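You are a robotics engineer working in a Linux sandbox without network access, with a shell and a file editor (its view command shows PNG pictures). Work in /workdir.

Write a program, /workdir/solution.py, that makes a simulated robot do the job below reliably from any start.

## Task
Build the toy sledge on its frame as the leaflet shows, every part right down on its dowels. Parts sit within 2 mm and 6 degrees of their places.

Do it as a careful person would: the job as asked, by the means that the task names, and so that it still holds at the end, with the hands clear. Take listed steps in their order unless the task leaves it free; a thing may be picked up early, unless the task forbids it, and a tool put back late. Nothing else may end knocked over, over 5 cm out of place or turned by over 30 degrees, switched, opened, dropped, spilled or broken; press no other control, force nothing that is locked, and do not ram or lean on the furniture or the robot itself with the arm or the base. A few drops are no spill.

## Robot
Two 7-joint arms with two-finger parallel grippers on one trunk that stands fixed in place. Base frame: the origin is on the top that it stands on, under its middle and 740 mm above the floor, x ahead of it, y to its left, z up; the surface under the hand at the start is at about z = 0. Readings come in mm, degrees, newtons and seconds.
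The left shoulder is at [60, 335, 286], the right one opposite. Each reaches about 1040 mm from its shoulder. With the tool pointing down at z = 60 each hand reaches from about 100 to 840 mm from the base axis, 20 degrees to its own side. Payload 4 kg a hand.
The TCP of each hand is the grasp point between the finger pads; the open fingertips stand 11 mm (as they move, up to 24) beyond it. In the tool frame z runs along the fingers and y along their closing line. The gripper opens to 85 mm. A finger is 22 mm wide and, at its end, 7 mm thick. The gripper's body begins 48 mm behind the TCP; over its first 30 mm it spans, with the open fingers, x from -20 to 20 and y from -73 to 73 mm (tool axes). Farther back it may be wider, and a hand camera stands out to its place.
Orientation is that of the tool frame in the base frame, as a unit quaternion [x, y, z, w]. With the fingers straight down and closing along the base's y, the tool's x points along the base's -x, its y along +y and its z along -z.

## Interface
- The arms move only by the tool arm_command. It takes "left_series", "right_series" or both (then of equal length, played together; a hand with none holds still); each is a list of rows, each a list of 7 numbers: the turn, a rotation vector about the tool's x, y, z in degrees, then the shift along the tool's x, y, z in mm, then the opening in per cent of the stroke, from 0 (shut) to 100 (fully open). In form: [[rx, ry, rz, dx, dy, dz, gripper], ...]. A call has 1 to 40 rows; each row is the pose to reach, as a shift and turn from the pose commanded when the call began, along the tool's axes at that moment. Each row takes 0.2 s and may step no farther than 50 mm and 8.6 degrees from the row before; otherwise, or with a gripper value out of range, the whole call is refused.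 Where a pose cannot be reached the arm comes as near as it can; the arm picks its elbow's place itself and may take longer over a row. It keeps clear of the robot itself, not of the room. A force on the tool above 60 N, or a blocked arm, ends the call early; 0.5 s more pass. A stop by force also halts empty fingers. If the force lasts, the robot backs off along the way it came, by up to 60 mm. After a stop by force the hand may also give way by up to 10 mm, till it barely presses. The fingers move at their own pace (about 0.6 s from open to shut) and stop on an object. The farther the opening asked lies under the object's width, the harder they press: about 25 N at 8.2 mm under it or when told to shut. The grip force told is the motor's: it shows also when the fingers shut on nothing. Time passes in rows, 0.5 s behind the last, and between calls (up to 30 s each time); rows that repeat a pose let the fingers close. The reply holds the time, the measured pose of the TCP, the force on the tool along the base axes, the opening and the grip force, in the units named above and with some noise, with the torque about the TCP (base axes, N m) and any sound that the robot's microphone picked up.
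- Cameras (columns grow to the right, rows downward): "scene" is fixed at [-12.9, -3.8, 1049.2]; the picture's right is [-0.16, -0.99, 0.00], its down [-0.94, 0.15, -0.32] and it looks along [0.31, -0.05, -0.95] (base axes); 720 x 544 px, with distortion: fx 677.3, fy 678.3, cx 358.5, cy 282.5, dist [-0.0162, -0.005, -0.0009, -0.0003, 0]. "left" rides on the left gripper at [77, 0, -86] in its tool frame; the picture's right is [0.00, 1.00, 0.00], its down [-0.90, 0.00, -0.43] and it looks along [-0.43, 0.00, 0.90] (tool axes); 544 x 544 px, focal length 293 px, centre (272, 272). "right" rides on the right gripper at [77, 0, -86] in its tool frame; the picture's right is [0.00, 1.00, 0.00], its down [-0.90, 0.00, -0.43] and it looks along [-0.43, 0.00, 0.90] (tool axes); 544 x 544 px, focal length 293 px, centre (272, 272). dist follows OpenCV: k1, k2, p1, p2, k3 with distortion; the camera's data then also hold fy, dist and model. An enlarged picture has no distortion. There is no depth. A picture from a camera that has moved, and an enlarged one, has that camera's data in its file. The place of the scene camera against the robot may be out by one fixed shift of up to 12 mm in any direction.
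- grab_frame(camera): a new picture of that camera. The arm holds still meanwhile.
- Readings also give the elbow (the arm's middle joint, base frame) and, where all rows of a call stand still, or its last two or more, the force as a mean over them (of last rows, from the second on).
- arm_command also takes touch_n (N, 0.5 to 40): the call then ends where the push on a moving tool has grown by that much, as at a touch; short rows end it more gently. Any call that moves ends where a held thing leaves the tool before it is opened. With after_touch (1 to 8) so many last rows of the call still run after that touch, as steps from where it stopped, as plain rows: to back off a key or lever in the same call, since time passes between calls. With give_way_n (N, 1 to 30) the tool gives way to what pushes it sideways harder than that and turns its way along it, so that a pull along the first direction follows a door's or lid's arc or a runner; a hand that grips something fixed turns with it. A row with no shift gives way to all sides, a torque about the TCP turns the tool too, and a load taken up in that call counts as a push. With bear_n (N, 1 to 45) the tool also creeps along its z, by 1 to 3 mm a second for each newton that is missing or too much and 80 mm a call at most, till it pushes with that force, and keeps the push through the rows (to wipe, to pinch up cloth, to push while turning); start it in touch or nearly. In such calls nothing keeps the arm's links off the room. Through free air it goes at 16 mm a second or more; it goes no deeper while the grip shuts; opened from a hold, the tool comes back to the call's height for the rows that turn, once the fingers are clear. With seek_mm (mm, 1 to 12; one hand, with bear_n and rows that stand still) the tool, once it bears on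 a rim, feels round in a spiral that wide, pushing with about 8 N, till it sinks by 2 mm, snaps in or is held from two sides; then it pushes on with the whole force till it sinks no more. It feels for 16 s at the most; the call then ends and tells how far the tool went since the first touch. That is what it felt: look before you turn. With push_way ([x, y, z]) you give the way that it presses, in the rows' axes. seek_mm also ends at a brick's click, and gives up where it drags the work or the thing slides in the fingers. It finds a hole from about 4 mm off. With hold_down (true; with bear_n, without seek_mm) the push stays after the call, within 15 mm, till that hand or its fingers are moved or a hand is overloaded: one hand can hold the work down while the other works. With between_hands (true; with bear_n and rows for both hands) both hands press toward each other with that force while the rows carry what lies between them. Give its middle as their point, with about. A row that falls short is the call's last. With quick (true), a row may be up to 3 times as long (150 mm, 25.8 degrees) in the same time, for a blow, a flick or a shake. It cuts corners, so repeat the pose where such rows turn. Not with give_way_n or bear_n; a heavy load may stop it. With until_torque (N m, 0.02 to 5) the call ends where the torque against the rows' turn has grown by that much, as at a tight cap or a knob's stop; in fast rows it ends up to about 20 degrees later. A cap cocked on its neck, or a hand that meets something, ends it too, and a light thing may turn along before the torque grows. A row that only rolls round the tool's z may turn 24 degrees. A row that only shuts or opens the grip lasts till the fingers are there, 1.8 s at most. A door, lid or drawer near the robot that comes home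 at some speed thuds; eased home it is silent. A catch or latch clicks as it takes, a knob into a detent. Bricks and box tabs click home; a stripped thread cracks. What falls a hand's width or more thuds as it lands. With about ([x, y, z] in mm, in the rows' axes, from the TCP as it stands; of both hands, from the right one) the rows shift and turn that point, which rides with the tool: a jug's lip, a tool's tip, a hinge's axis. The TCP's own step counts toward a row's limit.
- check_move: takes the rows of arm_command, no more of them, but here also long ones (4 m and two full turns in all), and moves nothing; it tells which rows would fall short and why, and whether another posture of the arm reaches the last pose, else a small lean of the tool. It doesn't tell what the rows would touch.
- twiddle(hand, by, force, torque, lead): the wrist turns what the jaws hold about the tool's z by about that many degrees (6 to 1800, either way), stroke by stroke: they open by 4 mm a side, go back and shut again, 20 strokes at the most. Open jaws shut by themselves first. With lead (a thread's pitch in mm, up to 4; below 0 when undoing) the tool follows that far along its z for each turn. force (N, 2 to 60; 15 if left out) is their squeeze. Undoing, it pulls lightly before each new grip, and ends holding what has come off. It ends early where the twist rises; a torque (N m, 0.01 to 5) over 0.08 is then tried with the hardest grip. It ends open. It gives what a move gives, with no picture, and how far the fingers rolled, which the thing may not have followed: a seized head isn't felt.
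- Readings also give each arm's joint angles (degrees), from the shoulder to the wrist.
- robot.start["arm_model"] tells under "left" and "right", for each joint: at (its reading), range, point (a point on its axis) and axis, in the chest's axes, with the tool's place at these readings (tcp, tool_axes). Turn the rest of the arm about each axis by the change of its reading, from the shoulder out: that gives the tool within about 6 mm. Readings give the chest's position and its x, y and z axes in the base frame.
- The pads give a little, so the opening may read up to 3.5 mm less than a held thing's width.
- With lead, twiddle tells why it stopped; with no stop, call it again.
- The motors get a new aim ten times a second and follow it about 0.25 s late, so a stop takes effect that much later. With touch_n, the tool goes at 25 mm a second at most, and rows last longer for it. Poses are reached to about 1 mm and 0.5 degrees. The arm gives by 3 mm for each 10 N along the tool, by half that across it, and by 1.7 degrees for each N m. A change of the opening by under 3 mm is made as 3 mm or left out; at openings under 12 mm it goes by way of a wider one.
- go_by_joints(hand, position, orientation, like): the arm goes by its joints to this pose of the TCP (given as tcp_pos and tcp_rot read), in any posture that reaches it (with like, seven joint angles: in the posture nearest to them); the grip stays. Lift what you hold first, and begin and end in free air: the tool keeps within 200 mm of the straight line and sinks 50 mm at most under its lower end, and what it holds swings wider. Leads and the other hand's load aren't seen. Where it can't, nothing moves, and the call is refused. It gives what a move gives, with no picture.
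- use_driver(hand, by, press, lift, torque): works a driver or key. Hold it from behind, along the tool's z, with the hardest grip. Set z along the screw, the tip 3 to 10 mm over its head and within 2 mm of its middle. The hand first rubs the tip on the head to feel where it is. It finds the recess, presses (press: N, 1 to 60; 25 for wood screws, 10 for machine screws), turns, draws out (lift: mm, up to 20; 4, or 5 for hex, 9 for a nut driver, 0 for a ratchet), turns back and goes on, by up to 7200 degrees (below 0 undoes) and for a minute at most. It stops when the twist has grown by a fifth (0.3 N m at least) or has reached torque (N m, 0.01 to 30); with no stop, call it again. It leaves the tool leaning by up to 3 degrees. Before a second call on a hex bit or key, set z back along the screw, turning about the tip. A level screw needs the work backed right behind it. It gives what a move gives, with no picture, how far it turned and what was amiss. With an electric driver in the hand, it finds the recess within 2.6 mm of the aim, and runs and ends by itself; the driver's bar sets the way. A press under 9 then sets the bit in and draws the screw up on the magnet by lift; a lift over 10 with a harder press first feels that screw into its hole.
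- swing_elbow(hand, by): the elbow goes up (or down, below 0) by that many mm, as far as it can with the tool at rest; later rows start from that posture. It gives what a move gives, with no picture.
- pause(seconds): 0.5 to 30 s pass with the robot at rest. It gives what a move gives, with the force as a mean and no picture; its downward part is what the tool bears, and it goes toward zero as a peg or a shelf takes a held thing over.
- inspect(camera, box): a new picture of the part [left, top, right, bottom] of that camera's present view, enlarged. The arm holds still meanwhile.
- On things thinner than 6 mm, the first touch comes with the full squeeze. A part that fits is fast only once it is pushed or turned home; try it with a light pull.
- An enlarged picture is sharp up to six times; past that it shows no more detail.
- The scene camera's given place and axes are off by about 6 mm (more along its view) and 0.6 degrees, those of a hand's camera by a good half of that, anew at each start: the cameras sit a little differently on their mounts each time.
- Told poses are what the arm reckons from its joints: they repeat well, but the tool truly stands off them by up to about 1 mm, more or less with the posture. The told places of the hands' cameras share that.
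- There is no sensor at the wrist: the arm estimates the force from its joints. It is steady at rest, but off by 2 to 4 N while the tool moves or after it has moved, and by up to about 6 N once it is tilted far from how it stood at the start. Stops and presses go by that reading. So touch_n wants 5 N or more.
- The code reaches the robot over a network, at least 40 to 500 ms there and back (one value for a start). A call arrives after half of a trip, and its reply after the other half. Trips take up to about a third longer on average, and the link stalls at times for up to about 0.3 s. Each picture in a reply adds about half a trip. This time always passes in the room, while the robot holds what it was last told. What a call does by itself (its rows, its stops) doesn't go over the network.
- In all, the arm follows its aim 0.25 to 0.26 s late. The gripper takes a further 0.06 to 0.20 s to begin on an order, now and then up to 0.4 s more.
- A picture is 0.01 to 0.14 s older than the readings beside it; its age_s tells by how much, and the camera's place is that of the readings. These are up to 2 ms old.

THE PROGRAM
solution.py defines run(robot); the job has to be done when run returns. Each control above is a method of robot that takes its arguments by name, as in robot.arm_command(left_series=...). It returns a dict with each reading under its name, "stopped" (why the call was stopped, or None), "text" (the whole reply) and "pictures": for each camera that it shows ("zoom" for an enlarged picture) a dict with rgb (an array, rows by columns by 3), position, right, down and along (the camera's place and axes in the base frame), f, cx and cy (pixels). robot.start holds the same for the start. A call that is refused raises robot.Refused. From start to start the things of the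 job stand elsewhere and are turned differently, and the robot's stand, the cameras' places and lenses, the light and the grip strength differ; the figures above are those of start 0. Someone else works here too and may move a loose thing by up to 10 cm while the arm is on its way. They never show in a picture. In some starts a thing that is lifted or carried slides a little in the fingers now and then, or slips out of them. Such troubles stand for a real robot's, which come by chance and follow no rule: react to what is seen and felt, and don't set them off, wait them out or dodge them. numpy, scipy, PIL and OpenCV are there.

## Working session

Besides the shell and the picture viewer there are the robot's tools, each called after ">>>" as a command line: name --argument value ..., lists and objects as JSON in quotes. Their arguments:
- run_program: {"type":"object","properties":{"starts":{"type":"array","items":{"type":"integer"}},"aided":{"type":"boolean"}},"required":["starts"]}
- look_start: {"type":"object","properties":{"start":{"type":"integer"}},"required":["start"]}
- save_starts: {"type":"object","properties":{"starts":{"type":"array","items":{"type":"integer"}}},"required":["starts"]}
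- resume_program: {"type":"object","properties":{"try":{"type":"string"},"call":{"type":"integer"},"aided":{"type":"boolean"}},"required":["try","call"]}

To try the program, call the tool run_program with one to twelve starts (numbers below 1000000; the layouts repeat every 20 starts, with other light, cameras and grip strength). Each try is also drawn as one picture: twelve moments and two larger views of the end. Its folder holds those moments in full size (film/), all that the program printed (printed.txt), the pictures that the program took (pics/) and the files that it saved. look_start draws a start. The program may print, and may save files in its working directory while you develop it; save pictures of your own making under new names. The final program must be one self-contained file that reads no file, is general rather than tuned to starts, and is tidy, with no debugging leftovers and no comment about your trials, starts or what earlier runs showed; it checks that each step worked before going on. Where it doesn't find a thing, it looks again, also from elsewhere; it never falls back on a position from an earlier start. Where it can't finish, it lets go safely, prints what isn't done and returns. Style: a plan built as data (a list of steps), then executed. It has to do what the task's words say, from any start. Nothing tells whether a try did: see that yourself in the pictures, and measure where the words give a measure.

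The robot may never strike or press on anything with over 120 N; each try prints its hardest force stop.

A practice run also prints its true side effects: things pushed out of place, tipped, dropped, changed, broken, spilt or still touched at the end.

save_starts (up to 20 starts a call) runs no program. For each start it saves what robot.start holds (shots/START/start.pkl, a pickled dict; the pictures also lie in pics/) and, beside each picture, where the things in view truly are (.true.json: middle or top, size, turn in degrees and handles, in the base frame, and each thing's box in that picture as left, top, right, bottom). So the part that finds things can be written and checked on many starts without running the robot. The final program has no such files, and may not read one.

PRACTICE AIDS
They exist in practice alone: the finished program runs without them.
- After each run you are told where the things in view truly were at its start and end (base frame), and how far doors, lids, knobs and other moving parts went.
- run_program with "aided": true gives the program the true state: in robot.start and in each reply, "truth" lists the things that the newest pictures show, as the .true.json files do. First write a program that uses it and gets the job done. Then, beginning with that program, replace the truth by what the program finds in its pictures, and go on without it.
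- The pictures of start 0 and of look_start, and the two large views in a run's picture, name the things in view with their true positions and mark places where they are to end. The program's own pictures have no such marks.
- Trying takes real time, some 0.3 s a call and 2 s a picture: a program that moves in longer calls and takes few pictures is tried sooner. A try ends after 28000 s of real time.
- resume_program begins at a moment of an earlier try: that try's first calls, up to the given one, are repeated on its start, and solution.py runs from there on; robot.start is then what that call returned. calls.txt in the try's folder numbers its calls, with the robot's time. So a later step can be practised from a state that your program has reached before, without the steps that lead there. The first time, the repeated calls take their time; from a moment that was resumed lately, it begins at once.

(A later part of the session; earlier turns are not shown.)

```bash
cd /workdir; cat src/f_kin.py src/g_world.py; cat harness.py
```

```text
# ----------------------------------------------------------------------------------------------
# Arm kinematics, many poses at a time
# ----------------------------------------------------------------------------------------------

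class Kinematics:
    """An arm's forward and inverse kinematics, for postures with the elbow up."""

    MARGINS = np.array([12, 12, 12, 4, 15, 8, 12])  # kept from the joints' ends

    def __init__(self, model, chest):
        self.at = np.array(model["at"], float)
        self.low, self.high = np.array(model["range"], float).T
        self.axes = unit(model["axis"])
        self.points = np.array(model["point"]) + chest
        axes = Rotation.from_matrix(np.array(model["tool_axes"]).T).as_matrix()
        self.tool = pose_of(np.array(model["tcp"]) + chest, axes)
        self.base = self.points[0] * [1, 1, 0]
        self.crosses = np.array([np.cross(axis, -np.eye(3)) for axis in self.axes])

    def forward(self, joints):
        """For rows of joint angles: the tool's poses, and the joints' points and axes."""
        change = np.radians(np.atleast_2d(joints) - self.at)
        rotation = np.tile(np.eye(3), (len(change), 1, 1))
        shift = np.zeros((len(change), 3))
        points, axes = [], []
        for point, axis, cross, angle in zip(self.points, self.axes, self.crosses, change.T[..., None, None]):
            points.append(rotation @ point + shift)
            axes.append(rotation @ axis)
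            rotation = rotation @ (np.eye(3) + np.sin(angle) * cross + (1 - np.cos(angle)) * cross @ cross)
            shift = points[-1] - rotation @ point
        poses = np.tile(np.eye(4), (len(change), 1, 1))
        poses[:, :3, :3] = rotation @ self.tool[:3, :3]
        poses[:, :3, 3] = rotation @ self.tool[:3, 3] + shift
        return poses, np.stack(points, axis=1), np.stack(axes, axis=1)

    def follow(self, targets, joints, weights=np.ones(7), rounds=12):
        """The joint angles near the given ones that reach the targets, and which of them do."""
        joints = np.array(joints, float)
        for _ in range(rounds):
            poses, points, axes = self.forward(joints)
            spins = Rotation.from_matrix(targets[:, :3, :3] @ poses[:, :3, :3].transpose(0, 2, 1)).as_rotvec()
            errors = np.c_[spins * 200, targets[:, :3, 3] - poses[:, :3, 3]]
            if np.abs(errors).max() < 0.1:
                break
            columns = np.concatenate([axes * 200, np.cross(axes, poses[:, None, :3, 3] - points)], axis=2)
            weighted = columns * weights[:, None]
            normal = columns.transpose(0, 2, 1) @ weighted + 16 * np.eye(6)
            steps = np.degrees((weighted @ np.linalg.solve(normal, errors[..., None]))[..., 0])
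            joints += steps / np.maximum(1, np.abs(steps).max(axis=1, keepdims=True) / 25)
        return joints, np.abs(errors).max(axis=1) < 1.0

    def within_range(self, joints, share=1.0):
        margins = share * self.MARGINS
        return ((joints > self.low + margins) & (joints < self.high - margins)).all(axis=-1)

    def effort(self, start, ends):
        """The cost of going from one posture to each of some others, and of working in these."""
        spare = np.minimum(ends - self.low, self.high - ends) - self.MARGINS
        return np.abs(ends - start).max(axis=1) / 120 + 2 * np.clip(1 - spare / 20, 0, 1).sum(axis=1) + np.abs(ends[:, 2]) / 30

    def solve(self, targets, swivel=0.0):
        """Joint angles for the targets with the third joint at the swivel, and which are good."""
        targets = np.array(targets).reshape(-1, 4, 4)
        seeds = np.tile([0.0, 25.0, swivel, 100.0, 0.0, 55.0, 0.0], (len(targets), 1))
        wrist_length = np.linalg.norm(self.tool[:3, 3] - self.points[5])
        wrists = targets[:, :3, 3] - wrist_length * targets[:, :3, 2]
        for _ in range(10):
            _, points, axes = self.forward(seeds)
            errors = wrists - points[:, 5]
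            columns = np.cross(axes, points[:, 5:6] - points)[:, [0, 1, 3]]
            normal = columns.transpose(0, 2, 1) @ columns + 400 * np.eye(3)
            steps = np.degrees((columns @ np.linalg.solve(normal, errors[..., None]))[..., 0])
            seeds[:, [0, 1, 3]] += np.clip(steps, -30, 30)
        for joint, column in ((4, 2), (5, 2), (6, 0)):
            poses, _, axes = self.forward(seeds)
            axis, have, want = axes[:, joint], poses[:, :3, column], targets[:, :3, column]
            along = (axis * have).sum(axis=1) * (axis * want).sum(axis=1)
            sine = (axis * np.cross(have, want)).sum(axis=1)
            seeds[:, joint] += np.degrees(np.arctan2(sine, (have * want).sum(axis=1) - along))
        joints, reached = self.follow(targets, seeds, np.array([1, 1, 0, 1, 1, 1, 1.0]))
        joints = (joints + 180) % 360 - 180
        return joints, reached & self.within_range(joints)


# ----------------------------------------------------------------------------------------------
# The hand's own shape, and what is known of the room
# ----------------------------------------------------------------------------------------------

STROKE = 85.0
WRIST_RADIUS, LINK_RADIUS = 46.0, 55.0


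def finger_reach(opening):
    """How far the fingertips stand beyond the TCP; the fingers swing on 57 mm links."""
    return np.sqrt(57.0 ** 2 - (opening / 2 - 5.3) ** 2) - 32.5


@functools.lru_cache(maxsize=None)
def hand_shape(opening):
    """The gripper, its camera and the wrist, in the tool's axes, at a whole-mm opening."""
    half, tip, shut = opening / 2, finger_reach(opening), STROKE - opening
    knuckle = np.array([64 - 0.09 * shut, -87 + 0.28 * shut])
    link = [(half + 0.5, tip - 43), (half + 33.5, tip - 50), (7.5, -80), (35, -95), knuckle + (9, 4), knuckle + (6, -9)]
    finger = [Solid([(side * x, y, z) for side in (-1, 1) for y in (half, half + 7)
                     for x, z in ((11, tip - 38), (11, tip - 4.5), (9.7, tip - 1.3), (6.5, tip))]),
              box((-8, 8), (half + 7, half + 13.5), (tip - 42, tip - 6)),
              Solid([(x, *corner) for x in (-19.5, 19.5) for corner in link]
                    + [(x, y, z) for x in (-14, 14) for y, z in ((half + 1, tip - 36), (half + 13, tip - 34), (half + 33.5, tip - 41))])]
    body = [Solid([(x, side * y, z) for x in (-19, 19) for side in (-1, 1) for y, z in ((20, -48), (42, -80), (38, -100))]),
            turned([(39, -98), (39, -200), (WRIST_RADIUS, -260), (WRIST_RADIUS, -350)], sides=12),
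            box((-57, -30), (-18, 18), (-122, -80)), box((35, 84), (-48, 48), (-165, -139))]
    camera = Solid([(x, y, z) for y in (-17, 17) for x, z in ((91, -79), (104, -105), (74, -119), (38, -128), (60, -95))])
    return Shape(finger + [Solid(solid.points * (1, -1, 1)) for solid in finger] + body + [camera], spacing=8)


@dataclass(eq=False)
class Part:
    kind: Kind
    pose: np.ndarray
    place: np.ndarray = None  # in the frame's axes, once it is built in

    @property
    def middle(self):
        return carry(self.pose, self.kind.shape.centre)

    @property
    def corners(self):
        return carry(self.pose, self.kind.shape.corners)


def segment_distances(points, start, end):
    along = np.clip((points - start) @ (end - start) / max((end - start) @ (end - start), 1e-9), 0, 1)
    return np.linalg.norm(points - start - along[:, None] * (end - start), axis=1)


class World:
    """Where things are, and how much room a hand has among them."""

    WALLS = ((Y, 400.0), (X, 640.0))  # direction and distance from the board's middle, in its axes
    MAST = [((0, 0, 0), (0, 0, 70), 48), ((-100, 0, 95), (62, 0, 95), 36), ((0, 0, 100), (-190, 0, 900), 20)]
    COLUMNS = Shape([turned([(47, 0), (47, top)], (x, y), 12) for x, y, top in ((60, 330, 290), (60, -330, 290), (0, 0, 90))], spacing=50)

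    def __init__(self):
        self.frame = self.board = self.leaflet = None
        self.parts = []
        self.clutter = np.zeros((0, 3))  # points on things that are no part of the kit
        self.failures = []  # tool poses from which a part was not taken or not fitted

    @property
    def built(self):
        return [part for part in self.parts if part.place is not None]

    @property
    def loose(self):
        return [part for part in self.parts if part.place is None]

    def sledge(self, without=()):
        """The frame with what is built on it, as one shape."""
        return joined([(FRAME, np.eye(4))] + [(part.kind.shape, part.place) for part in self.built if part not in without])

    def move_frame(self, pose):
        self.frame = pose
        for part in self.built:
            part.pose = pose @ part.place

    def things(self, without=()):
        """(shape, pose) of the frame, its jig and the parts."""
        things = [(part.kind.shape, part.pose) for part in self.parts if part not in without]
        if self.frame is not None:
            things += [(FRAME, self.frame), (RUNNERS, self.frame)]
        if self.board is not None:
            things.append((JIG, self.board))
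        return things

    def blockers(self, without=()):
        """(solid, pose) of all that may hide a part from a camera."""
        fixtures = [(self.COLUMNS, np.eye(4))] + [(LEAFLET, self.leaflet)] * (self.leaflet is not None)
        return [pair for shape, pose in self.things(without) + fixtures for pair in shape.at(pose)]

    def lookalikes(self, part):
        """(solid, pose) of the other things that have the part's colour."""
        alike = [(other.kind.shape, other.pose) for other in self.parts if other is not part and other.kind.colour == part.kind.colour]
        wooden = self.things(self.parts) * (part.kind.colour in ("turned wood", "gold"))
        return [pair for shape, pose in alike + wooden for pair in shape.at(pose)]

    def failures_near(self, tool):
        return sum(np.linalg.norm(tool[:3, 3] - failure[:3, 3]) < 12 and gap_between(tool, failure)[1] < 25 for failure in self.failures)

    def past_board(self, points):
        """How far outside the board's outline the points are; below zero over it."""
        return (np.abs(carry(inverse(self.board), points)[..., :2]) - (400, 165)).max(axis=-1)

    def ground(self, points):
        return np.where(self.past_board(points) < 0, BOARD_TOP, 0.0)

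    def spots(self, centre, reach, step):
        """A grid on the table and the board round a point."""
        points = grid(*np.c_[centre[:2] - reach, centre[:2] + reach], step)
        return points + np.outer(self.ground(points), Z)

    def settled(self, kind, pose):
        """The nearest pose in which a part of the kind rests level on the ground."""
        ups = [pose[:3, :3] @ likeness @ lie[2] for lie in [np.eye(3), *kind.other_lies] for likeness in kind.likenesses or [np.eye(3)]]
        if kind.round and kind.other_lies:
            ups.append(unit(Z - pose[2, 2] * pose[:3, 2]) + kind.other_lies[0][2, 2] * pose[:3, 2])
        rotation = swing(max(ups, key=lambda up: up[2]), Z) @ pose[:3, :3]
        middle = carry(pose, kind.shape.centre) * (1, 1, 0)
        middle[2] = self.ground(middle) + resting_height(kind.shape, rotation)
        return pose_of(middle - rotation @ kind.shape.centre, rotation)

    def above_ground(self, points):
        """How far the points are from the table and the board."""
        if self.board is None:
            return points[:, 2] - BOARD_TOP
        return np.minimum(points[:, 2], np.maximum(self.past_board(points), points[:, 2] - BOARD_TOP))

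    def from_fixtures(self, points, capsules):
        """How far the points are from the walls, the leaflet, the mast and some capsules."""
        distances = [segment_distances(points, np.array(start, float), np.array(end, float)) - radius
                     for start, end, radius in self.MAST + capsules]
        if self.board is not None:
            local = carry(inverse(self.board), points)
            distances += [distance - local @ direction for direction, distance in self.WALLS]
        if self.leaflet is not None:
            distances.append(LEAFLET.solids[0].distance(carry(inverse(self.leaflet), points)))
        return np.min(distances, axis=0)


class Surroundings:
    """What one hand has to keep clear of at the moment."""

    FIXTURE_MARGIN = 8.0

    def __init__(self, world, capsules, without=(), level=0.0):
        self.world, self.capsules, self.level = world, capsules, level
        self.cloud = np.vstack([world.clutter] + [carry(pose, shape.cloud) for shape, pose in world.things(without)])

    def room(self, pose, shapes):
        """The least distance of the shapes, given in the tool's axes, from (things, the ground)."""
        own = np.vstack([shape.cloud for shape in shapes])
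        points = carry(pose, own)
        things = min(40.0, self.world.from_fixtures(points, self.capsules).min() - self.FIXTURE_MARGIN)
        local = carry(inverse(pose), self.cloud)
        local = local[((local > own.min(0) - 25) & (local < own.max(0) + 25)).all(axis=1)]
        for solid in (solid for shape in shapes for solid in shape.solids):
            near = local[np.linalg.norm(local - solid.centre, axis=1) < solid.radius + 25]
            if len(near):
                things = min(things, solid.distance(near).min())
        return things, self.world.above_ground(points).min() - self.level



# ---- dev harness ----
import pickle, time, traceback, os
np.set_printoptions(precision=2, suppress=True, linewidth=250)
_LOG = open('dev.txt', 'w'); _S = dict(t=0.0, n=0, calls=0, truth=None)
def _log(*a):
    print('%6.1f c%-3d' % (_S['t'], _S['calls']), *a, file=_LOG, flush=True)
def _d(step): return np.r_[np.degrees(step[:3]), step[3:]].round(2)
class _Robot:
    def __init__(s, r): s.r = r; s.start = r.start; s.Refused = r.Refused
    def __getattr__(s, name):
        def call(**kw):
            rep = getattr(s.r, name)(**kw); _S['calls'] += 1; _S['t'] = rep.get('t', _S['t'])
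            if 'truth' in rep and rep['truth']: _S['truth'] = rep['truth']
            if name in ('arm_command', 'go_by_joints'):
                h = kw.get('hand') or ('left' if 'left_series' in kw else 'right')
                opts = {k: v for k, v in kw.items() if not k.endswith('series') and k not in ('position', 'orientation', 'like', 'hand', 'push_way')}
                _log('   ', name[:3], h[0], len(kw.get(h + '_series', ())), opts or '', np.array(rep[h + '_tcp_pos']), 'F', np.array(rep[h + '_ft_force']), 'M', np.array(rep[h + '_moment']), 'w', rep[h + '_gripper_width'], rep[h + '_grasp_force'], (rep['stopped'] or '')[:90],
                     ' '.join(l for l in rep['text'].split('\n') if l.strip() and not l.startswith(('left_', 'right_', 'chest', 't:', 'left joints', 'right joints', 'stopped in')))[:260])
            return rep
        return call
_look = Arm.look
def look(self, *a, **k):
    v = _look(self, *a, **k); v.n = _S['n'] = _S['n'] + 1
    v.meta = dict(arm=self.name, tool=self.pose, opening=self.opening, truth=_S['truth'], call=_S['calls'], frame=self.world.frame, board=self.world.board, leaflet=self.world.leaflet,
                  parts=[(p.kind.name, p.pose, p.place) for p in self.world.parts], load=self.load and (self.world.parts.index(self.load.part), self.load.grip), mount=self.mount, correction=self.correction, offset=self.offset)
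    pickle.dump(dict(pic=dict(rgb=v.rgb, f=v.focal, cx=v.middle[0] + .5, cy=v.middle[1] + .5), camera=v.camera, hand_pose=v.hand[0][1], **v.meta), open('v%03d.pkl' % v.n, 'wb'))
    _log('  look', v.n, self.name[0], 'f=%.0f' % v.focal)
    return v
Arm.look = look
_measure = measure
def measure(shape, guess, views, covariance, blockers=()):
    f = _measure(shape, guess, views, covariance, blockers)
    _log('  measure r%.0f' % shape.radius, [getattr(v, 'n', 0) for v in views], 'q=%.2f seen=%.0f merit=%.0f' % (f.quality, f.seen, f.merit), _d(step_between(guess, f.pose)))
    return f
_likeliest = likeliest
def likeliest(kind, spots, views, blockers):
    sc, p = _likeliest(kind, spots, views, blockers)
    _log('  likeliest', kind.name, [getattr(v, 'n', 0) for v in views], '%.2f' % sc, None if p is None else (carry(p, kind.shape.centre).round(1), round(angle_between(p[:3, 2], Z))))
    return sc, p
_choose = choose_way
def choose_way(*a, **k):
    c = _choose(*a, **k)
    if c:
        p, w = c.part, c; ds = lambda T: '%d/%d' % (heading(-T[:3, 0]), angle_between(T[:3, 2], -Z) * np.sign(T[2, 0]))
        _log(' way', p.kind.name, p.middle.round(1), w.arm.name, 'final' if w.final else 'relay', 'cost %.1f' % w.cost, ds(w.grasp), '>', ds(w.goal @ inverse(w.grip)), 'open', w.opening, w.release, 'grip', w.grip[:3, 3])
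    return c
def _wrap(cls, name, show=False):
    f = getattr(cls, name)
    def g(self, *a, **k):
        _log(name.upper(), *[getattr(x, 'part', x).kind.name for x in a if hasattr(getattr(x, 'part', x), 'kind')][:1])
        try: r = f(self, *a, **k)
        except Setback as e: _log(name, 'SETBACK', e); raise
        if show: _log(name, '->', r)
        return r
    setattr(cls, name, g)
for _n in ('approach', 'take', 'set_down', 'line_up', 'release', 'recover', 'check'): _wrap(Builder, _n)
_wrap(Builder, 'lower', True); _wrap(Builder, 'press_again')
_cmd = Arm.command
def _command(self, poses, opening=None, **o):
    r = _cmd(self, poses, opening, **o); _log('      miss', _d(step_between(list(poses)[-1], self.pose))); return r
Arm.command = _command
_sight = Builder.sight
def _sight2(self, way, f):
    s = _sight(self, way, f); _log(' sight: tool - seat', _d(step_between(s, way.arm.pose))); return s
Builder.sight = _sight2
for _n in ('calibrate', 'map_table', 'examine'): _wrap(Lookout, _n)
_cal = Arm.calibrate
def _calibrate(self, c, o): _log(' calibrated', self.name, _d(step_between(np.eye(4), c)), o); _cal(self, c, o)
Arm.calibrate = _calibrate
_run = run
_print = print
def print(*a, **k):
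    if 'file' not in k: _log('PRINT', *a); a = [str(x)[:140] for x in a]
    _print(*a, **k)
def run(robot):
    t0 = time.time()
    try: _run(_Robot(robot))
    except Exception: traceback.print_exc(limit=-3); _log(traceback.format_exc())
    print('sim %.0f s, real %.0f s, %d pictures' % (_S['t'], time.time() - t0, _S['n']))
```

```bash
cd /workdir; cat src/h_arm.py
```

```text
# ----------------------------------------------------------------------------------------------
# Moving an arm, and looking through its camera
# ----------------------------------------------------------------------------------------------

class Setback(Exception):
    """Something did not go as planned; the step may be tried again."""


def camera_of(picture):
    axes = np.c_[picture["right"], picture["down"], picture["along"]]
    return pose_of(picture["position"], Rotation.from_matrix(axes).as_matrix())


def between(start, end, stride=40.0, spin=7.8):
    """Evenly spaced poses on the straight way from start to end, the end included."""
    distance, angle = gap_between(start, end)
    count = max(1, int(np.ceil(max(distance / stride, angle / spin))))
    step = step_between(start, end)
    return [nudged(start, step * k / count) for k in range(1, count + 1)]


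def drawn_back(tool, rise):
    """The tool's pose so much higher, and drawn back a little along the fingers."""
    way = Z - 0.6 * tool[:3, 2]
    return shifted(tool, way * rise / way[2])


class Arm:
    PICTURE = 544
    TOUCH = 8.0  # N
    WAVER, UNSETTLED = doubt(0.22, 0.5), doubt(0.3, 1.0)  # of the tool about its aim; of the aim after a stop
    TRANSIT_LEVELS = (90.0, 130.0, 185.0, 290.0)  # of the lowest point of the hand and its load
    TRANSIT_MARGINS = (18.0, 9.0)
    DETOURS = np.random.default_rng(1).normal(size=(40, 7)) * np.outer(np.linspace(10, 40, 40), (1, 0.6, 0.3, 1, 1, 1, 1))

    def __init__(self, robot, name, world):
        self.robot, self.name, self.world, self.other = robot, name, world, None
        self.kinematics = Kinematics(robot.start["arm_model"][name], np.array(robot.start["chest position"]))
        self.side = np.sign(self.kinematics.base[1])
        self.offset = np.zeros(3)  # from the camera's told places to the true ones
        self.bias = np.zeros(3)  # from the tool's told places to those that go with the camera's
        self.mount = None  # the told camera in the tool's axes
        self.correction = np.eye(4)  # the true camera in the told one's axes
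        self.pairs = []  # told poses of the tool and the camera
        self.read(robot.start)
        self.aim = self.pose  # the commanded pose, as far as it is known
        self.aim_doubt = self.UNSETTLED
        self.asked = STROKE  # the commanded opening
        self.load = None  # the Way in which it holds a part
        self.calibrated = self.parked = False
        picture = robot.start["pictures"][name]
        self.lens = picture["f"], np.array([picture["cx"], picture["cy"]])
        self.note_camera(picture)

    def read(self, reply):
        self.told = pose_of(reply[self.name + "_tcp_pos"], Rotation.from_quat(reply[self.name + "_tcp_rot"]).as_matrix())
        self.pose = shifted(self.told, self.bias + self.offset)
        self.joints = np.array(reply[self.name + "_joint angles"], float)
        self.opening = reply[self.name + "_gripper_width"]
        self.force = np.array(reply[self.name + "_ft_force"], float)

    def holds(self):
        return self.load is not None and -4.0 < self.opening - self.load.hold.width < 2.0

    @property
    def held(self):
        """The pose of the part in the fingers."""
        return self.pose @ self.load.grip

    # Looking

    def note_camera(self, picture):
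        """Learns from a picture's data how the camera's told pose goes with the tool's."""
        self.pairs.append((self.told, camera_of(picture)))
        rows = np.vstack([np.c_[np.eye(3), tool[:3, :3]] for tool, _ in self.pairs] + [0.25 * np.eye(3, 6)])
        gaps = np.concatenate([camera[:3, 3] - tool[:3, 3] for tool, camera in self.pairs] + [np.zeros(3)])
        bias, position = np.split(np.linalg.lstsq(rows, gaps, rcond=None)[0], 2)
        rotation = Rotation.from_matrix([tool[:3, :3].T @ camera[:3, :3] for tool, camera in self.pairs]).mean()
        self.aim, self.bias, self.mount = shifted(self.aim, bias - self.bias), bias, pose_of(position, rotation.as_matrix())
        self.pose = shifted(camera_of(picture), self.offset) @ inverse(self.mount)

    def calibrate(self, correction, offset):
        self.correction, self.offset, self.calibrated = correction, offset, True
        self.pose, self.aim = shifted(self.pose, offset), shifted(self.aim, offset)

    def view_of(self, picture, opening=None):
        told = shifted(camera_of(picture), self.offset)
        hand = hand_shape(round(self.opening if opening is None else opening))
        return View(picture, told @ self.correction, hand.at(told @ inverse(self.mount))[:-1])

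    def look(self, points=None, margin=12.0):
        """A picture, enlarged to show the points and so many mm round them."""
        if points is None:
            picture = self.robot.grab_frame(camera=self.name)["pictures"][self.name]
        else:
            focal, middle = self.lens
            local = carry(inverse(self.pose @ self.mount @ self.correction), points)
            depth = np.maximum(local[:, 2:], 30)
            pixels = np.clip(local[:, :2] / depth * focal + middle, 0, self.PICTURE)
            half = np.clip(np.ptp(pixels, axis=0).max() / 2 + margin * focal / np.median(depth), 48, self.PICTURE / 2)
            centre = np.clip((pixels.min(0) + pixels.max(0)) / 2, half, self.PICTURE - half)
            frame = [int(value) for value in np.r_[centre - half, centre + half]]
            picture = self.robot.inspect(camera=self.name, box=frame)["pictures"]["zoom"]
        self.note_camera(picture)
        return self.view_of(picture)

    def viewpoint(self, target, distance, axes, offset=10.0):
        """The tool pose with these axes that sees the target so many degrees clear of the middle
        of the picture, on the side away from the fingers."""
        mount = self.mount
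        ray = axes @ mount[:3, :3] @ turn(X, offset) @ Z
        return pose_of(np.asarray(target) - distance * ray - axes @ mount[:3, 3], axes)

    def viewpoints(self, target, distance, slant, blockers, unlike=()):
        """Tool poses that see the target at about this slant, the handiest first. Those come last
        that would see it from the same side as one of some earlier views."""
        poses = [self.viewpoint(target, distance, pointing_down(yaw, 15 - slant + more)) for yaw in range(0, 360, 30) for more in (0, 18)]
        eyes = np.array([(pose @ self.mount)[:3, 3] for pose in poses])
        costs = self.kinematics.effort(self.joints, self.postures(poses)) + np.tile([0, 0.8], 12)
        for k, eye in enumerate(eyes):
            costs[k] += sum(max(0, 40 - angle_between(eye - target, view.eye - target)) / 6 for view in unlike)
            costs[k] += 9 * any(solid.hides(carry(inverse(pose), eye), carry(inverse(pose), [target]))[0] for solid, pose in blockers)
        return [poses[k] for k in np.argsort(costs)[:np.isfinite(costs).sum()]]

    # Room

    def capsules(self):
        """The arm and its hand as (start, end, radius)."""
        (tool,), (points,), _ = self.kinematics.forward(self.joints)
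        chain = [self.kinematics.base, points[1], points[3], points[5]]
        hand = (carry(tool, (20, 0, -140)), carry(tool, (10, 0, -40)), 90.0)
        return [(a, b, LINK_RADIUS) for a, b in zip(chain, chain[1:])] + [(points[5], hand[0], LINK_RADIUS), hand]

    def surroundings(self, without=(), level=0.0):
        base = self.kinematics.base
        column = [(base, base + (0, 0, 200), 44.0), (base + (0, 0, 260), base + (0, 0, 300), 60.0)]
        held = [self.load.part] if self.load else []
        return Surroundings(self.world, column + self.other.capsules(), [*without, *held], level)

    def shapes(self, opening=None):
        """The hand and its load in the tool's axes."""
        shapes = [hand_shape(round(self.opening if opening is None else opening))]
        if self.load:
            corners = self.load.part.kind.shape.corners
            shapes.append(Shape([Solid(carry(self.load.grip, box(*zip(corners.min(0), corners.max(0))).points))], spacing=4))
        return shapes

    def posture_is_good(self, joints, share=1.0):
        """Whether each posture is within range, away from a straight wrist, and clear of the room."""
        joints = np.atleast_2d(joints)
        points = self.kinematics.forward(joints)[1]
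        links = [points[:, 3] + along * (points[:, end] - points[:, 3]) for end, along in ((5, 0), (5, 0.5), (5, 1), (1, 0.4))]
        capsules = self.other.capsules()
        clear = np.min([self.world.from_fixtures(link, capsules) for link in links], axis=0) > LINK_RADIUS + 12 * share
        return clear & self.kinematics.within_range(joints, share) & (joints[:, 5] > 14 * share) & (points[:, 3, 2] > 400)

    def postures(self, targets):
        """A good posture for each target, or NaN where there is none."""
        targets = np.array(targets).reshape(-1, 4, 4)
        found = np.full((len(targets), 7), np.nan)
        for swivel in (0.0, 25.0, -25.0):
            left = np.flatnonzero(np.isnan(found[:, 0]))
            if len(left):
                joints, reached = self.kinematics.solve(targets[left], swivel)
                good = reached & self.posture_is_good(joints)
                found[left[good]] = joints[good]
        return found

    def rehearse(self, poses, joints):
        """The posture in which rows through the poses would end, or None if they would not do."""
        track = [np.atleast_2d(joints)]
        for pose in poses:
            joints, reached = self.kinematics.follow(pose[None], track[-1])
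            if not reached[0]:
                return None
            track.append(joints)
        good = self.posture_is_good(np.vstack(track), 0.4)
        return track[-1][0] if good[-1] and good[good.argmax():].all() and good.argmax() < 4 else None

    # Moving

    def command(self, poses, opening=None, **options):
        """Runs rows through the poses; returns why they were stopped, if they were."""
        self.parked = False
        self.asked = self.asked if opening is None else float(np.clip(opening, 0, STROKE))
        poses = list(poses)
        while poses:
            rows = []
            for pose in poses[:40]:
                local = inverse(self.aim) @ pose
                spin = Rotation.from_matrix(local[:3, :3]).as_rotvec(degrees=True)
                if rows and (np.linalg.norm(spin) > 175 or np.linalg.norm(spin - rows[-1][:3]) > 8.55):
                    break
                rows.append([*spin.tolist(), *local[:3, 3].tolist(), self.asked / STROKE * 100])
            reply = self.robot.arm_command(**{self.name + "_series": rows}, **options)
            self.read(reply)
            if reply["stopped"]:
                ends = [self.aim] + poses[:len(rows)]
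                self.take_aim_from_pose()
                if options:
                    track = [pose for a, b in zip(ends, ends[1:]) for pose in between(a, b, 0.25, 0.25)]
                    self.aim = min(track, key=lambda pose: np.linalg.norm(pose - self.pose))
                return reply["stopped"]
            lever = np.eye(6)
            lever[3:, :3] = np.cross(np.eye(3), poses[len(rows) - 1][:3, 3] - self.aim[:3, 3]).T
            self.aim_doubt = lever @ self.aim_doubt @ lever.T + 0.02 * self.WAVER
            self.aim, poses = poses[len(rows) - 1], poses[len(rows):]
        return None

    def take_aim_from_pose(self):
        self.aim, self.aim_doubt = self.pose, self.UNSETTLED

    def glide(self, poses, opening=None):
        """Runs rows through free air. Where the tool then is tells what pose was truly commanded,
        which a Kalman filter keeps track of."""
        target = poses[-1]
        stopped = self.command(poses, opening)
        if not stopped and gap_between(target, self.pose)[0] > 3.0:
            stopped = self.command([target] * 2)
        if not stopped and 3.0 < gap_between(target, self.pose)[0] < 15 and np.linalg.norm(self.force) < 8:
            self.take_aim_from_pose()
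            stopped = self.command(between(self.aim, target))
        if stopped or np.greater(gap_between(target, self.pose), (4.0, 3.0)).any():
            self.take_aim_from_pose()
            raise Setback(f"the {self.name} arm did not get where it was sent ({stopped or 'it fell short'})")
        gain = self.aim_doubt @ np.linalg.inv(self.aim_doubt + self.WAVER)
        self.aim = nudged(self.aim, gain @ step_between(self.aim, self.pose))
        self.aim_doubt = self.aim_doubt - gain @ self.aim_doubt

    def move(self, target, opening=None, stride=30.0):
        """A short straight move."""
        self.glide(between(self.aim, target, stride), opening)

    def feel_to(self, target, stride=2.0):
        """Goes straight toward the target till it meets something; returns how far short it ends.
        The force reading wavers on the move, so a touch counts only if it comes twice in one place."""
        for count in range(4):
            before = self.pose
            stopped = self.command(between(self.aim, target, stride), touch_n=self.TOUCH)
            left = gap_between(target, self.pose)[0]
            if not stopped or left < 2.5 or count and gap_between(before, self.pose)[0] < 1.5 or self.load and not self.holds():
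                break
        return left

    def grip(self, opening):
        self.command([self.aim], opening)

    def by_joints(self, target, joints):
        self.parked = False
        try:
            reply = self.robot.go_by_joints(hand=self.name, position=(target[:3, 3] - self.bias - self.offset).tolist(), like=joints.tolist(),
                                            orientation=Rotation.from_matrix(target[:3, :3]).as_quat().tolist())
        except self.robot.Refused as refusal:
            raise Setback(f"the {self.name} arm could not change its posture") from refusal
        self.read(reply)
        self.take_aim_from_pose()
        if reply["stopped"]:
            raise Setback(f"the {self.name} arm was stopped on its way ({reply['stopped']})")

    def is_clear(self, poses, around, shapes, margin):
        """Whether the way through the poses is clear; toward its ends it may be as tight as they are."""
        poses = [poses[0]] + [pose for a, b in zip(poses, poses[1:]) for pose in between(a, b, margin + 6)]
        gone = np.cumsum([0] + [np.dot(gap_between(a, b), (1, 2)) for a, b in zip(poses, poses[1:])])
        first, last = (0.7 * min(around.room(pose, shapes)) - 0.5 for pose in (poses[0], poses[-1]))
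        needs = np.minimum(first + 0.25 * np.maximum(0, gone - 50), last + 0.25 * np.maximum(0, gone[-1] - gone - 50))
        order = np.argsort(np.minimum(gone, gone[-1] - gone))
        return all(min(around.room(poses[k], shapes)) >= min(needs[k], margin) for k in order)

    def way_between(self, first, last):
        """The tool's poses, a row apart, as the joints go evenly from one (pose, posture) to the other."""
        shares = np.linspace(0, 1, 61)
        dense = self.kinematics.forward(first[1] + shares[:, None] * (last[1] - first[1]))[0]
        misses = step_between(dense[0], first[0]), step_between(dense[-1], last[0])
        dense = [nudged(pose, (1 - share) * misses[0] + share * misses[1]) for pose, share in zip(dense, shares)]
        effort = np.cumsum([0] + [max(np.divide(gap_between(a, b), (44, 7.6))) for a, b in zip(dense, dense[1:])])
        marks = np.interp(np.linspace(0, effort[-1], int(effort[-1]) + 2)[1:], effort, np.arange(len(dense)))
        lower = np.minimum(marks.astype(int), len(dense) - 2)
        return [nudged(dense[k], (mark - k) * step_between(dense[k], dense[k + 1])) for k, mark in zip(lower, marks)]

    def routes(self, target, shapes):
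        """Lists of (pose, posture) that lead from above the hand to above the target, the plain ones first."""
        def above(pose):
            lowest = min(carry(pose, shape.corners)[:, 2].min() for shape in shapes)
            return [drawn_back(pose, rise) for rise in np.unique(np.maximum(0, np.array(self.TRANSIT_LEVELS) - lowest))]

        starts = [(pose, self.rehearse(between(self.aim, pose), self.joints)) for pose in above(self.aim)]
        starts = [stop for stop in starts if stop[1] is not None]
        ends = [stop for stop in zip(above(target), self.postures(above(target))) if not np.isnan(stop[1][0])]
        pairs = sorted(itertools.product(starts, ends), key=lambda pair: pair[0][0][2, 3] + pair[1][0][2, 3])
        yield from pairs
        for detour, (first, last) in zip(self.DETOURS, itertools.cycle(pairs[len(pairs) // 2:])):
            posture = (first[1] + last[1]) / 2 + detour
            if self.posture_is_good(posture)[0]:
                yield first, (self.kinematics.forward(posture)[0][0], posture), last

    def travel(self, target, opening=None, then=()):
        """Goes to the target clear of everything, in a posture that allows the poses to follow."""
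        shapes = self.shapes(max(self.opening, opening or 0))
        around = self.surroundings()
        onward = [pose for a, b in zip([target, *then], then) for pose in between(a, b)]
        direct = between(self.aim, target)
        if (gap_between(self.aim, target)[0] < 130 and self.rehearse(direct + onward, self.joints) is not None
                and self.is_clear([self.aim] + direct, around, shapes, self.TRANSIT_MARGINS[0])):
            return self.glide(direct, opening)
        for margin in self.TRANSIT_MARGINS:
            for stops in self.routes(target, shapes):
                up, down = between(self.aim, stops[0][0], 30), between(stops[-1][0], target, 30)
                rows = up + [pose for leg in zip(stops, stops[1:]) for pose in self.way_between(*leg)] + down
                if not self.is_clear([self.aim] + rows, around, shapes, margin):
                    continue
                posture = self.rehearse(rows + onward, self.joints)
                if posture is not None and abs(posture[2]) < 65:
                    return self.glide(rows, opening)
                if self.rehearse(down + onward, stops[-1][1]) is not None:
                    self.glide(up, opening)
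                    for stop in stops[1:]:
                        self.by_joints(*stop)
                    return self.glide(down)
        raise Setback(f"the {self.name} arm found no clear way")

    def visit(self, targets, opening=None):
        """Travels to the first of the targets that it can; returns whether there was one."""
        around, shapes = self.surroundings(), self.shapes(opening)
        for target, joints in zip(targets, self.postures(targets)):
            if not np.isnan(joints[0]) and min(around.room(target, shapes)) > 10:
                with contextlib.suppress(Setback):
                    self.travel(target, opening)
                    return True
        return False

    def resting_place(self):
        """A place on the arm's own side, as far out as the walls allow."""
        places = self.kinematics.base + np.array([(300, y * self.side, 270) for y in range(110, -200, -30)])
        return places[np.argmax(self.world.from_fixtures(places, []) > 150)]

    def park(self):
        """Takes the hand out of the other one's way."""
        if not self.parked:
            yaws = heading(-self.pose[:3, 0]), 180, 90 * self.side
            if not self.visit([pose_of(self.resting_place() + (x, 0, 0), pointing_down(yaw)) for x in (0, -40) for yaw in yaws]):
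                raise Setback(f"the {self.name} arm found no place to wait")
            self.parked = True

    @contextlib.contextmanager
    def imagined_parked(self):
        joints = self.joints
        if not self.parked:
            self.joints = self.kinematics.solve([pose_of(self.resting_place(), pointing_down(180))])[0][0]
        try:
            yield
        finally:
            self.joints = joints
```

```bash
cd /workdir; cat src/i_grasp.py src/j_look.py
```

```text
# ----------------------------------------------------------------------------------------------
# Choosing how to take a part and where to bring it
# ----------------------------------------------------------------------------------------------

PITCHES = (0, 15, 30, 40, 50, 60, -15, -30, -40)
APPROACH = 50.0  # the hand waits so far back from a part before it takes it
HOVER = 6.0  # a part waits so far above the tips of its dowels
LIFT = 12.0  # a part goes so far straight up from the ground
LEAST_ROOM = 1.2


@dataclass(eq=False)
class Way:
    """How an arm takes a part and where it lets go of it."""
    arm: Arm
    part: Part
    hold: Hold
    grip: np.ndarray  # the part in the tool's axes
    grasp: np.ndarray  # the tool as it takes the part
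    cost: float
    opening: float = STROKE  # as it comes
    goal: np.ndarray = None  # the part as it is let go
    release: float = STROKE  # the opening then
    final: bool = True  # whether the goal is its place on the sledge

    @property
    def ready(self):
        return self.grasp @ pose_of((0, 0, -APPROACH))


def closing_lines(part, hold):
    """(direction, cost, turn) of the lines along which the fingers could close on the part as it
    lies. Where a line is askew, the part makes that turn as the pads come down on it."""
    if hold.axis is None and part.pose[2, 2] > 0.98:
        return [(turn(Z, yaw) @ X, 0.0, np.eye(3)) for yaw in range(0, 360, 15)]
    square = unit(np.cross(part.pose[:3, 2] + 1e-6 * X, Z)) if hold.axis is None else part.pose[:3, :3] @ hold.axis
    if abs(square[2]) > 0.6:
        return []
    lines = [unit(square * (1, 1, share)) for share in ((1, 0.5, 0) if abs(square[2]) > 0.08 else (1,))]
    if hold.rolls:
        lines = [turn(Z, yaw) @ square + rise * Z for yaw in (0, 15, -15, 30, -30) for rise in (0, 0.17, -0.17)]
    return [(sign * unit(line), angle_between(square, line) / 4, swing(square, line)) for line in lines for sign in (1, -1)]


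def grasps(arm, part, hold):
    """The ways to hold the part that keep the fingertips off the ground, nothing else checked."""
    tip = finger_reach(hold.width)
    fingers = hand_shape(round(hold.width + 7)).solids
    tips = np.vstack([solid.points for solid in fingers[0:2] + fingers[3:5]])
    for (line, extra, settling), pitch, point in itertools.product(closing_lines(part, hold), PITCHES, hold.points):
        down = unit(line[2] * line - Z)
        axes = np.c_[np.cross(line, down), line, down] @ turn(Y, pitch)
        held = carry(part.pose, point)
        settled = pose_of(held, settling) @ shifted(part.pose, -held)
        for depth in hold.depths:
            for aside in (0, 2.5, 4.5, 6.5):
                tool = pose_of(held - axes @ (-aside * np.sign(pitch), 0, tip - depth), axes)
                if arm.world.above_ground(carry(tool, tips)).min() > 1.7:
                    cost = extra + abs(pitch - hold.pitch) / 15 + abs(point[0]) / 6 + (hold.depths[0] - depth) / 2 + aside / 9
                    yield Way(arm, part, hold, inverse(tool) @ settled, tool, cost)
                    break


def opening_for(around, poses, width, margins):
    """The widest opening that has room at the poses, and what its tightness costs; else None."""
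    for margin in margins:
        things, ground = np.min([around.room(pose, [hand_shape(round(width + margin))]) for pose in poses], axis=0)
        if things > (3.0 if margin > margins[-1] else LEAST_ROOM) and ground > 0.8:
            return width + margin, (margins[0] - margin) / 6 + max(0, 7 - things) / 3
    return None


def can_withdraw(arm, around, poses, shapes):
    """Whether the hand can stand at the poses, and from the last be drawn back into the open."""
    back = drawn_back(poses[-1], 60)
    return np.isfinite(arm.postures([*poses, back])).all() and min(around.room(back, shapes)) > 12


def takings(arm, part, holds):
    """The ways in which the arm can take the part, with their postures, the cheapest first."""
    ways = [way for hold in holds for way in grasps(arm, part, hold)]
    if not ways:
        return
    postures = arm.postures([way.grasp for way in ways])
    costs = np.array([way.cost + 8 * arm.world.failures_near(way.grasp) for way in ways]) + arm.kinematics.effort(arm.joints, postures)
    around = arm.surroundings()
    for k in np.argsort(costs)[:np.isfinite(costs).sum()]:
        way = ways[k]
        poses = [way.grasp @ pose_of((0, 0, -back)) for back in np.linspace(0, APPROACH, 4)]
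        room = opening_for(around, poses, way.hold.width, (18, 12, 7))
        if room and can_withdraw(arm, around, [shifted(way.grasp, LIFT * Z), way.ready], arm.shapes(room[0])):
            way.opening, way.cost = room[0], costs[k] + room[1]
            yield way, postures[k]


def deliver(way, posture, goals, rise, final):
    """The way completed with the best of the (pose, cost) goals that the arm can serve, or None."""
    arm = way.arm
    tools = np.array([goal for goal, _ in goals]) @ inverse(way.grip)
    leans = np.degrees(np.arccos(np.clip(-tools[:, 2, 2], -1, 1)))
    postures = np.full((len(tools), 7), np.nan)
    postures[leans < 105] = arm.postures(tools[leans < 105])
    camera_below = np.maximum(0, -tools[:, 2, 0])
    costs = np.array([cost for _, cost in goals]) + arm.kinematics.effort(posture, postures) + np.maximum(0, leans - 30) / 15 + 4 * camera_below
    around, best = arm.surroundings([way.part]), None
    for k in np.argsort(costs)[:np.isfinite(costs).sum()]:
        if best and way.cost + costs[k] > best.cost:
            break
        above = shifted(tools[k], rise * Z)
        room = opening_for(around, [tools[k], above], way.hold.width, (12, 7))
        if room and (not best or way.cost + costs[k] + room[1] < best.cost) and can_withdraw(arm, around, [above], arm.shapes(room[0])):
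            best = replace(way, cost=way.cost + costs[k] + room[1], goal=goals[k][0], release=room[0], final=final)
    return best


def best_way(arm, part, holds, goals, rise, final):
    best, served = None, 0
    for way, posture in itertools.islice(takings(arm, part, holds), 100 if goals else 0):
        if served == 5 or best and way.cost > best.cost:
            break
        way = deliver(way, posture, goals, rise, final)
        served += way is not None
        if way and (not best or way.cost < best.cost):
            best = way
    return best


def sledge_goals(world, kind, place):
    """The poses in which a part of the kind fills the place."""
    turns = kind.likenesses or yawed(np.eye(3), 0, 360, 15)
    return [(world.frame @ place @ pose_of(rotation=rotation), 0.0) for rotation in turns]


def staging_goals(arm, part):
    """Poses on free spots of the board in which the part would be easier to take than it is now."""
    world, kind = arm.world, part.kind
    spots = carry(world.board, grid((-380, 381), (-140, 141), 20))
    others = np.vstack([carry(pose, shape.cloud) for shape, pose in world.things([part])])
    free = cKDTree(others[:, :2]).query(spots[:, :2])[0] - kind.shape.radius
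    costs = np.maximum(0, 60 - free) / 15 + np.linalg.norm(spots[:, :2] - (380, 200 * arm.side), axis=1) / 80
    costs[(free < 12) | (world.past_board(spots) > -kind.shape.radius - 5)] = np.inf
    now = part.pose[:3, :3]
    upright = max((now @ likeness for likeness in kind.likenesses or [np.eye(3)]), key=lambda rotation: rotation[2, 2])
    righting = Rotation.from_matrix(swing(upright[:, 2], Z)).as_rotvec()
    goals = []
    for _ in range(3):
        k = costs.argmin()
        for share in kind.rightings * int(np.isfinite(costs[k])):
            for rotation in yawed(Rotation.from_rotvec(share * righting).as_matrix() @ now, 0, 360, 30):
                middle = spots[k] + Z * resting_height(kind.shape, rotation)
                # A part that stays lying is best taken next with its top toward the arm's far side.
                awkward = 0.0 if share else 2 - 2 * rotation[:, 2] @ unit((middle - arm.kinematics.base) * (1, 1, 0))
                goals.append((pose_of(middle - rotation @ kind.shape.centre, rotation), costs[k] + 14 * (1 - share) + awkward))
        costs[np.linalg.norm(spots - spots[k], axis=1) < 70] = np.inf
    return goals


def choose_way(arms, parts, place, rise):
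    """The cheapest way that brings one of the parts to the place, or nearer to that; else None."""
    options = []
    for final, far, extra in ((True, False, 0), (False, False, 7), (True, True, 3), (False, True, 10)):
        for part in parts:
            arm = sorted(arms, key=lambda arm: -arm.side * part.pose[1, 3])[far]
            kind = part.kind
            with arm.other.imagined_parked():
                if final:
                    way = best_way(arm, part, kind.holds[:1], sledge_goals(arm.world, kind, place), rise, True)
                else:
                    way = best_way(arm, part, kind.holds, staging_goals(arm, part), LIFT, False)
            if way:
                options.append(replace(way, cost=way.cost + extra))
        if any(way.cost < 11 for way in options):
            break
    return min(options, key=lambda way: way.cost, default=None)


# ----------------------------------------------------------------------------------------------
# Keeping track of where things are
# ----------------------------------------------------------------------------------------------

class Lookout:
    """Finds the frame and the parts with the hands' cameras."""

    CALIBRATION_VIEWS = ((0, 0), (90, 35), (180, -10), (270, 30))  # the hand's yaw and pitch
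    TABLE = np.array([320.0, 0.0]), np.array([340.0, 620.0])  # middle and half size of what is searched

    def __init__(self, robot, world, arms, kit):
        self.robot, self.world, self.arms, self.kit = robot, world, arms, kit
        self.hint = None  # near where a lost part should be
        self.stale = False  # whether the loose parts should all be found anew

    def arms_for(self, point):
        """The arms, the handier one for the point first."""
        return sorted(self.arms, key=lambda arm: 300 * arm.parked - arm.side * point[1])

    def view_from_afar(self, target, distance, radius, unlike=(), without=(), slant=20):
        """A picture of what is within the radius of the target, by whichever arm can take one; else None."""
        for arm in self.arms_for(target):
            with arm.other.imagined_parked():
                viewpoints = arm.viewpoints(target, distance, slant, self.world.blockers(without), unlike)
            if viewpoints:
                arm.other.park()
                if arm.visit(viewpoints[:6]):
                    return arm.look(None if radius is None else target + ring(radius, 0), 0)
        return None

    # The frame

    def locate_frame(self):
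        views = [arm.view_of(self.robot.start["pictures"][arm.name]) for arm in self.arms]
        frame = find_frame(views)
        for x, y in itertools.product((380, 280), (0, 150, -150)):
            if frame is None:
                view = self.view_from_afar(np.array([x, y, 0.0]), 430, None)
                views += [view] * (view is not None)
                frame = find_frame(views[-2:])
        if frame is None:
            raise Setback("the frame was not found")
        self.world.move_frame(frame)
        self.world.board = frame @ inverse(FRAME_ON_BOARD)
        self.world.leaflet = find_leaflet(views, self.world.board)

    def calibrate(self, arm):
        """Finds how the arm's camera sits on its mount, from views of the frame from all sides."""
        world, cameras, sightings = self.world, [], []
        arm.other.park()
        for yaw, pitch in self.CALIBRATION_VIEWS:
            if arm.visit([arm.viewpoint(world.frame[:3, 3], distance, pointing_down(arm.side * (yaw - less), pitch))
                          for distance in (200, 240) for less in (0, 20)]):
                view = arm.look(carry(world.frame, FRAME.corners), 16)
                fit = measure(FRAME, world.frame, [view], doubt((1, 1, 2), 5), RUNNERS.at(world.frame))
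                if fit.quality > 0.7:
                    cameras.append(view.camera)
                    sightings.append(fit.pose)
        if len(sightings) < 3:
            raise Setback(f"the {arm.name} camera did not see the frame well")
        correction, frame, disagreement = calibration(cameras, sightings)
        if disagreement > 1.5:
            raise Setback(f"the {arm.name} camera's views of the frame disagree")
        if not arm.other.calibrated:
            world.move_frame(pose_of((*frame[:2, 3], BEAM_TOP), turn(Z, heading(frame[:3, 0]))))
            world.board = world.frame @ inverse(FRAME_ON_BOARD)
        arm.calibrate(correction, world.frame[:3, 3] - frame[:3, 3])

    def regauge_frame(self, view, part):
        """Measures the frame, with all that is built on it but the part."""
        world = self.world
        blockers = RUNNERS.at(world.frame) + part.kind.shape.at(part.pose)
        fit = measure(world.sledge([part]), world.frame, [view], doubt((0.15, 0.15, 1.0), (1.5, 1.5, 0.5)), blockers)
        if fit.quality < 0.45:
            raise Setback("the frame is not where it was")
        world.move_frame(fit.pose)

    def review(self, part):
        """The pose in which a part is seen on its dowels from the side, or None if it is not there."""
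        views = []
        for _ in range(3):
            view = self.view_from_afar(part.middle, 190, 100, views, [part], 55)
            if view is None:
                raise Setback("the sledge cannot be seen from the side")
            views.append(view)
            self.regauge_frame(view, part)
            fit = measure(part.kind.shape, part.pose, [view], doubt((1, 2, 0.3), (0.2, 0.2, 3), part.pose[:3, :3]), self.world.blockers([part]))
            if fit.quality > 0.55:
                return fit.pose
        return None

    # Loose parts

    def missing(self):
        return self.kit - Counter(part.kind for part in self.world.parts)

    def forget(self, parts):
        self.world.parts = [part for part in self.world.parts if part not in parts]

    def lose(self, part, hint):
        self.forget([part])
        self.hint = hint

    def map_table(self):
        """Takes a wide view of either half of the board, and notes the fixtures and the parts in them."""
        world, views = self.world, []
        self.forget(world.loose)
        self.stale = False
        for arm in self.arms:
            arm.other.park()
            target = world.board[:3, 3] + (30, 280 * arm.side, 0)
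            if arm.visit([arm.viewpoint(target - (0, arm.side * less, 0), 410, pointing_down(180)) for less in (0, 50, 100)]):
                views.append(arm.look())
        fit = measure(BOARD, world.board, views, doubt((0.05, 0.05, 0.7), (2, 2, 0.2)), world.blockers())
        if fit.quality > 0.5:
            world.board = pose_of((*fit.pose[:2, 3], BOARD_TOP), turn(Z, heading(fit.pose[:3, 0])))
        leaflet = find_leaflet(views, world.board)
        world.leaflet = world.leaflet if leaflet is None else leaflet
        world.clutter = find_cloths(views, world)
        with contextlib.suppress(Setback):
            self.survey(views=views)

    def stations(self):
        """(target, distance, radius) of views that cover the table, those nearest the hint first."""
        hint = self.hint
        if hint is not None:
            yield from [(hint * (1, 1, 0), 300, 150)] * 2
        kin = [part.middle for part in self.world.loose if part.kind in self.missing()]
        start = hint if hint is not None else np.mean(kin or [self.world.board[:3, 3]], axis=0) * (0.6, 1, 1)
        targets = grid((150, 551), (-450, 451), 200) + (0, 50, 0)
        for target in sorted(targets, key=lambda target: np.linalg.norm(target - start)) * 2:
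            yield target, 335, 150

    def survey(self, views=(), kinds=None):
        """Looks about till no part of the kinds is missing."""
        if self.stale:
            self.map_table()
        views, refuted, stations = list(views), [], self.stations()
        spots = self.world.spots(*self.TABLE, 2.0)
        if len(self.world.clutter):
            spots = spots[cKDTree(self.world.clutter[:, :2]).query(spots[:, :2], distance_upper_bound=12)[0] > 12]
        for count in itertools.count():
            for kind in sorted(self.missing(), key=lambda kind: -kind.least):
                while views and kind in self.missing():
                    score, pose = likeliest(kind, spots, views[-4:], self.world.blockers() + refuted)
                    if score < (kind.least if count >= 2 else kind.sure):
                        break
                    part = Part(kind, pose)
                    self.world.parts.append(part)
                    if score < kind.sure and not self.examine(part):
                        self.forget([part])
                        refuted += kind.shape.at(pose)
            if not any(kinds is None or kind in kinds for kind in self.missing()):
                self.hint = self.hint if self.missing() else None
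                return
            station = next(stations, None)
            if station is None:
                raise Setback("not found: " + ", ".join(kind.name for kind in self.missing()))
            view = self.view_from_afar(*station, unlike=views)
            views += [view] * (view is not None)

    def examine(self, part):
        """Takes a closer look from two sides; returns whether the part is there."""
        views = []
        for _ in range(2):
            view = self.view_from_afar(part.middle, 220, part.kind.shape.radius + 25, views, [part])
            views += [view] * (view is not None)
        return bool(views) and self.pinpoint(part, views)

    def pinpoint(self, part, views):
        """Measures a loose part in close views; returns whether it is there."""
        kind, blockers = part.kind, self.world.blockers([part])
        score, found = likeliest(kind, self.world.spots(part.middle, 22, 1.2), views, blockers)
        if score < kind.least + 0.04:
            return False
        found = kind.nearest_likeness(found, part.pose)
        guesses = [found, part.pose] if np.less(gap_between(found, part.pose), (12, 30)).all() else [found]
        fits = [measure(kind.shape, guess, views, doubt(kind.leans, 2.5, guess[:3, :3], guess[:3, :3] @ kind.shape.centre), blockers)
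                for guess in guesses]
        fit = max(fits, key=lambda fit: fit.merit)
        level = self.world.settled(kind, fit.pose)
        pivot = level[:3, :3] @ kind.shape.centre
        resting = measure(kind.shape, level, views, doubt((0.2, 0.2, 1.5), (1, 1, 0.5), pivot=pivot), blockers)
        part.pose = (resting if resting.merit > 0.9 * fit.merit else fit).pose
        return True
```

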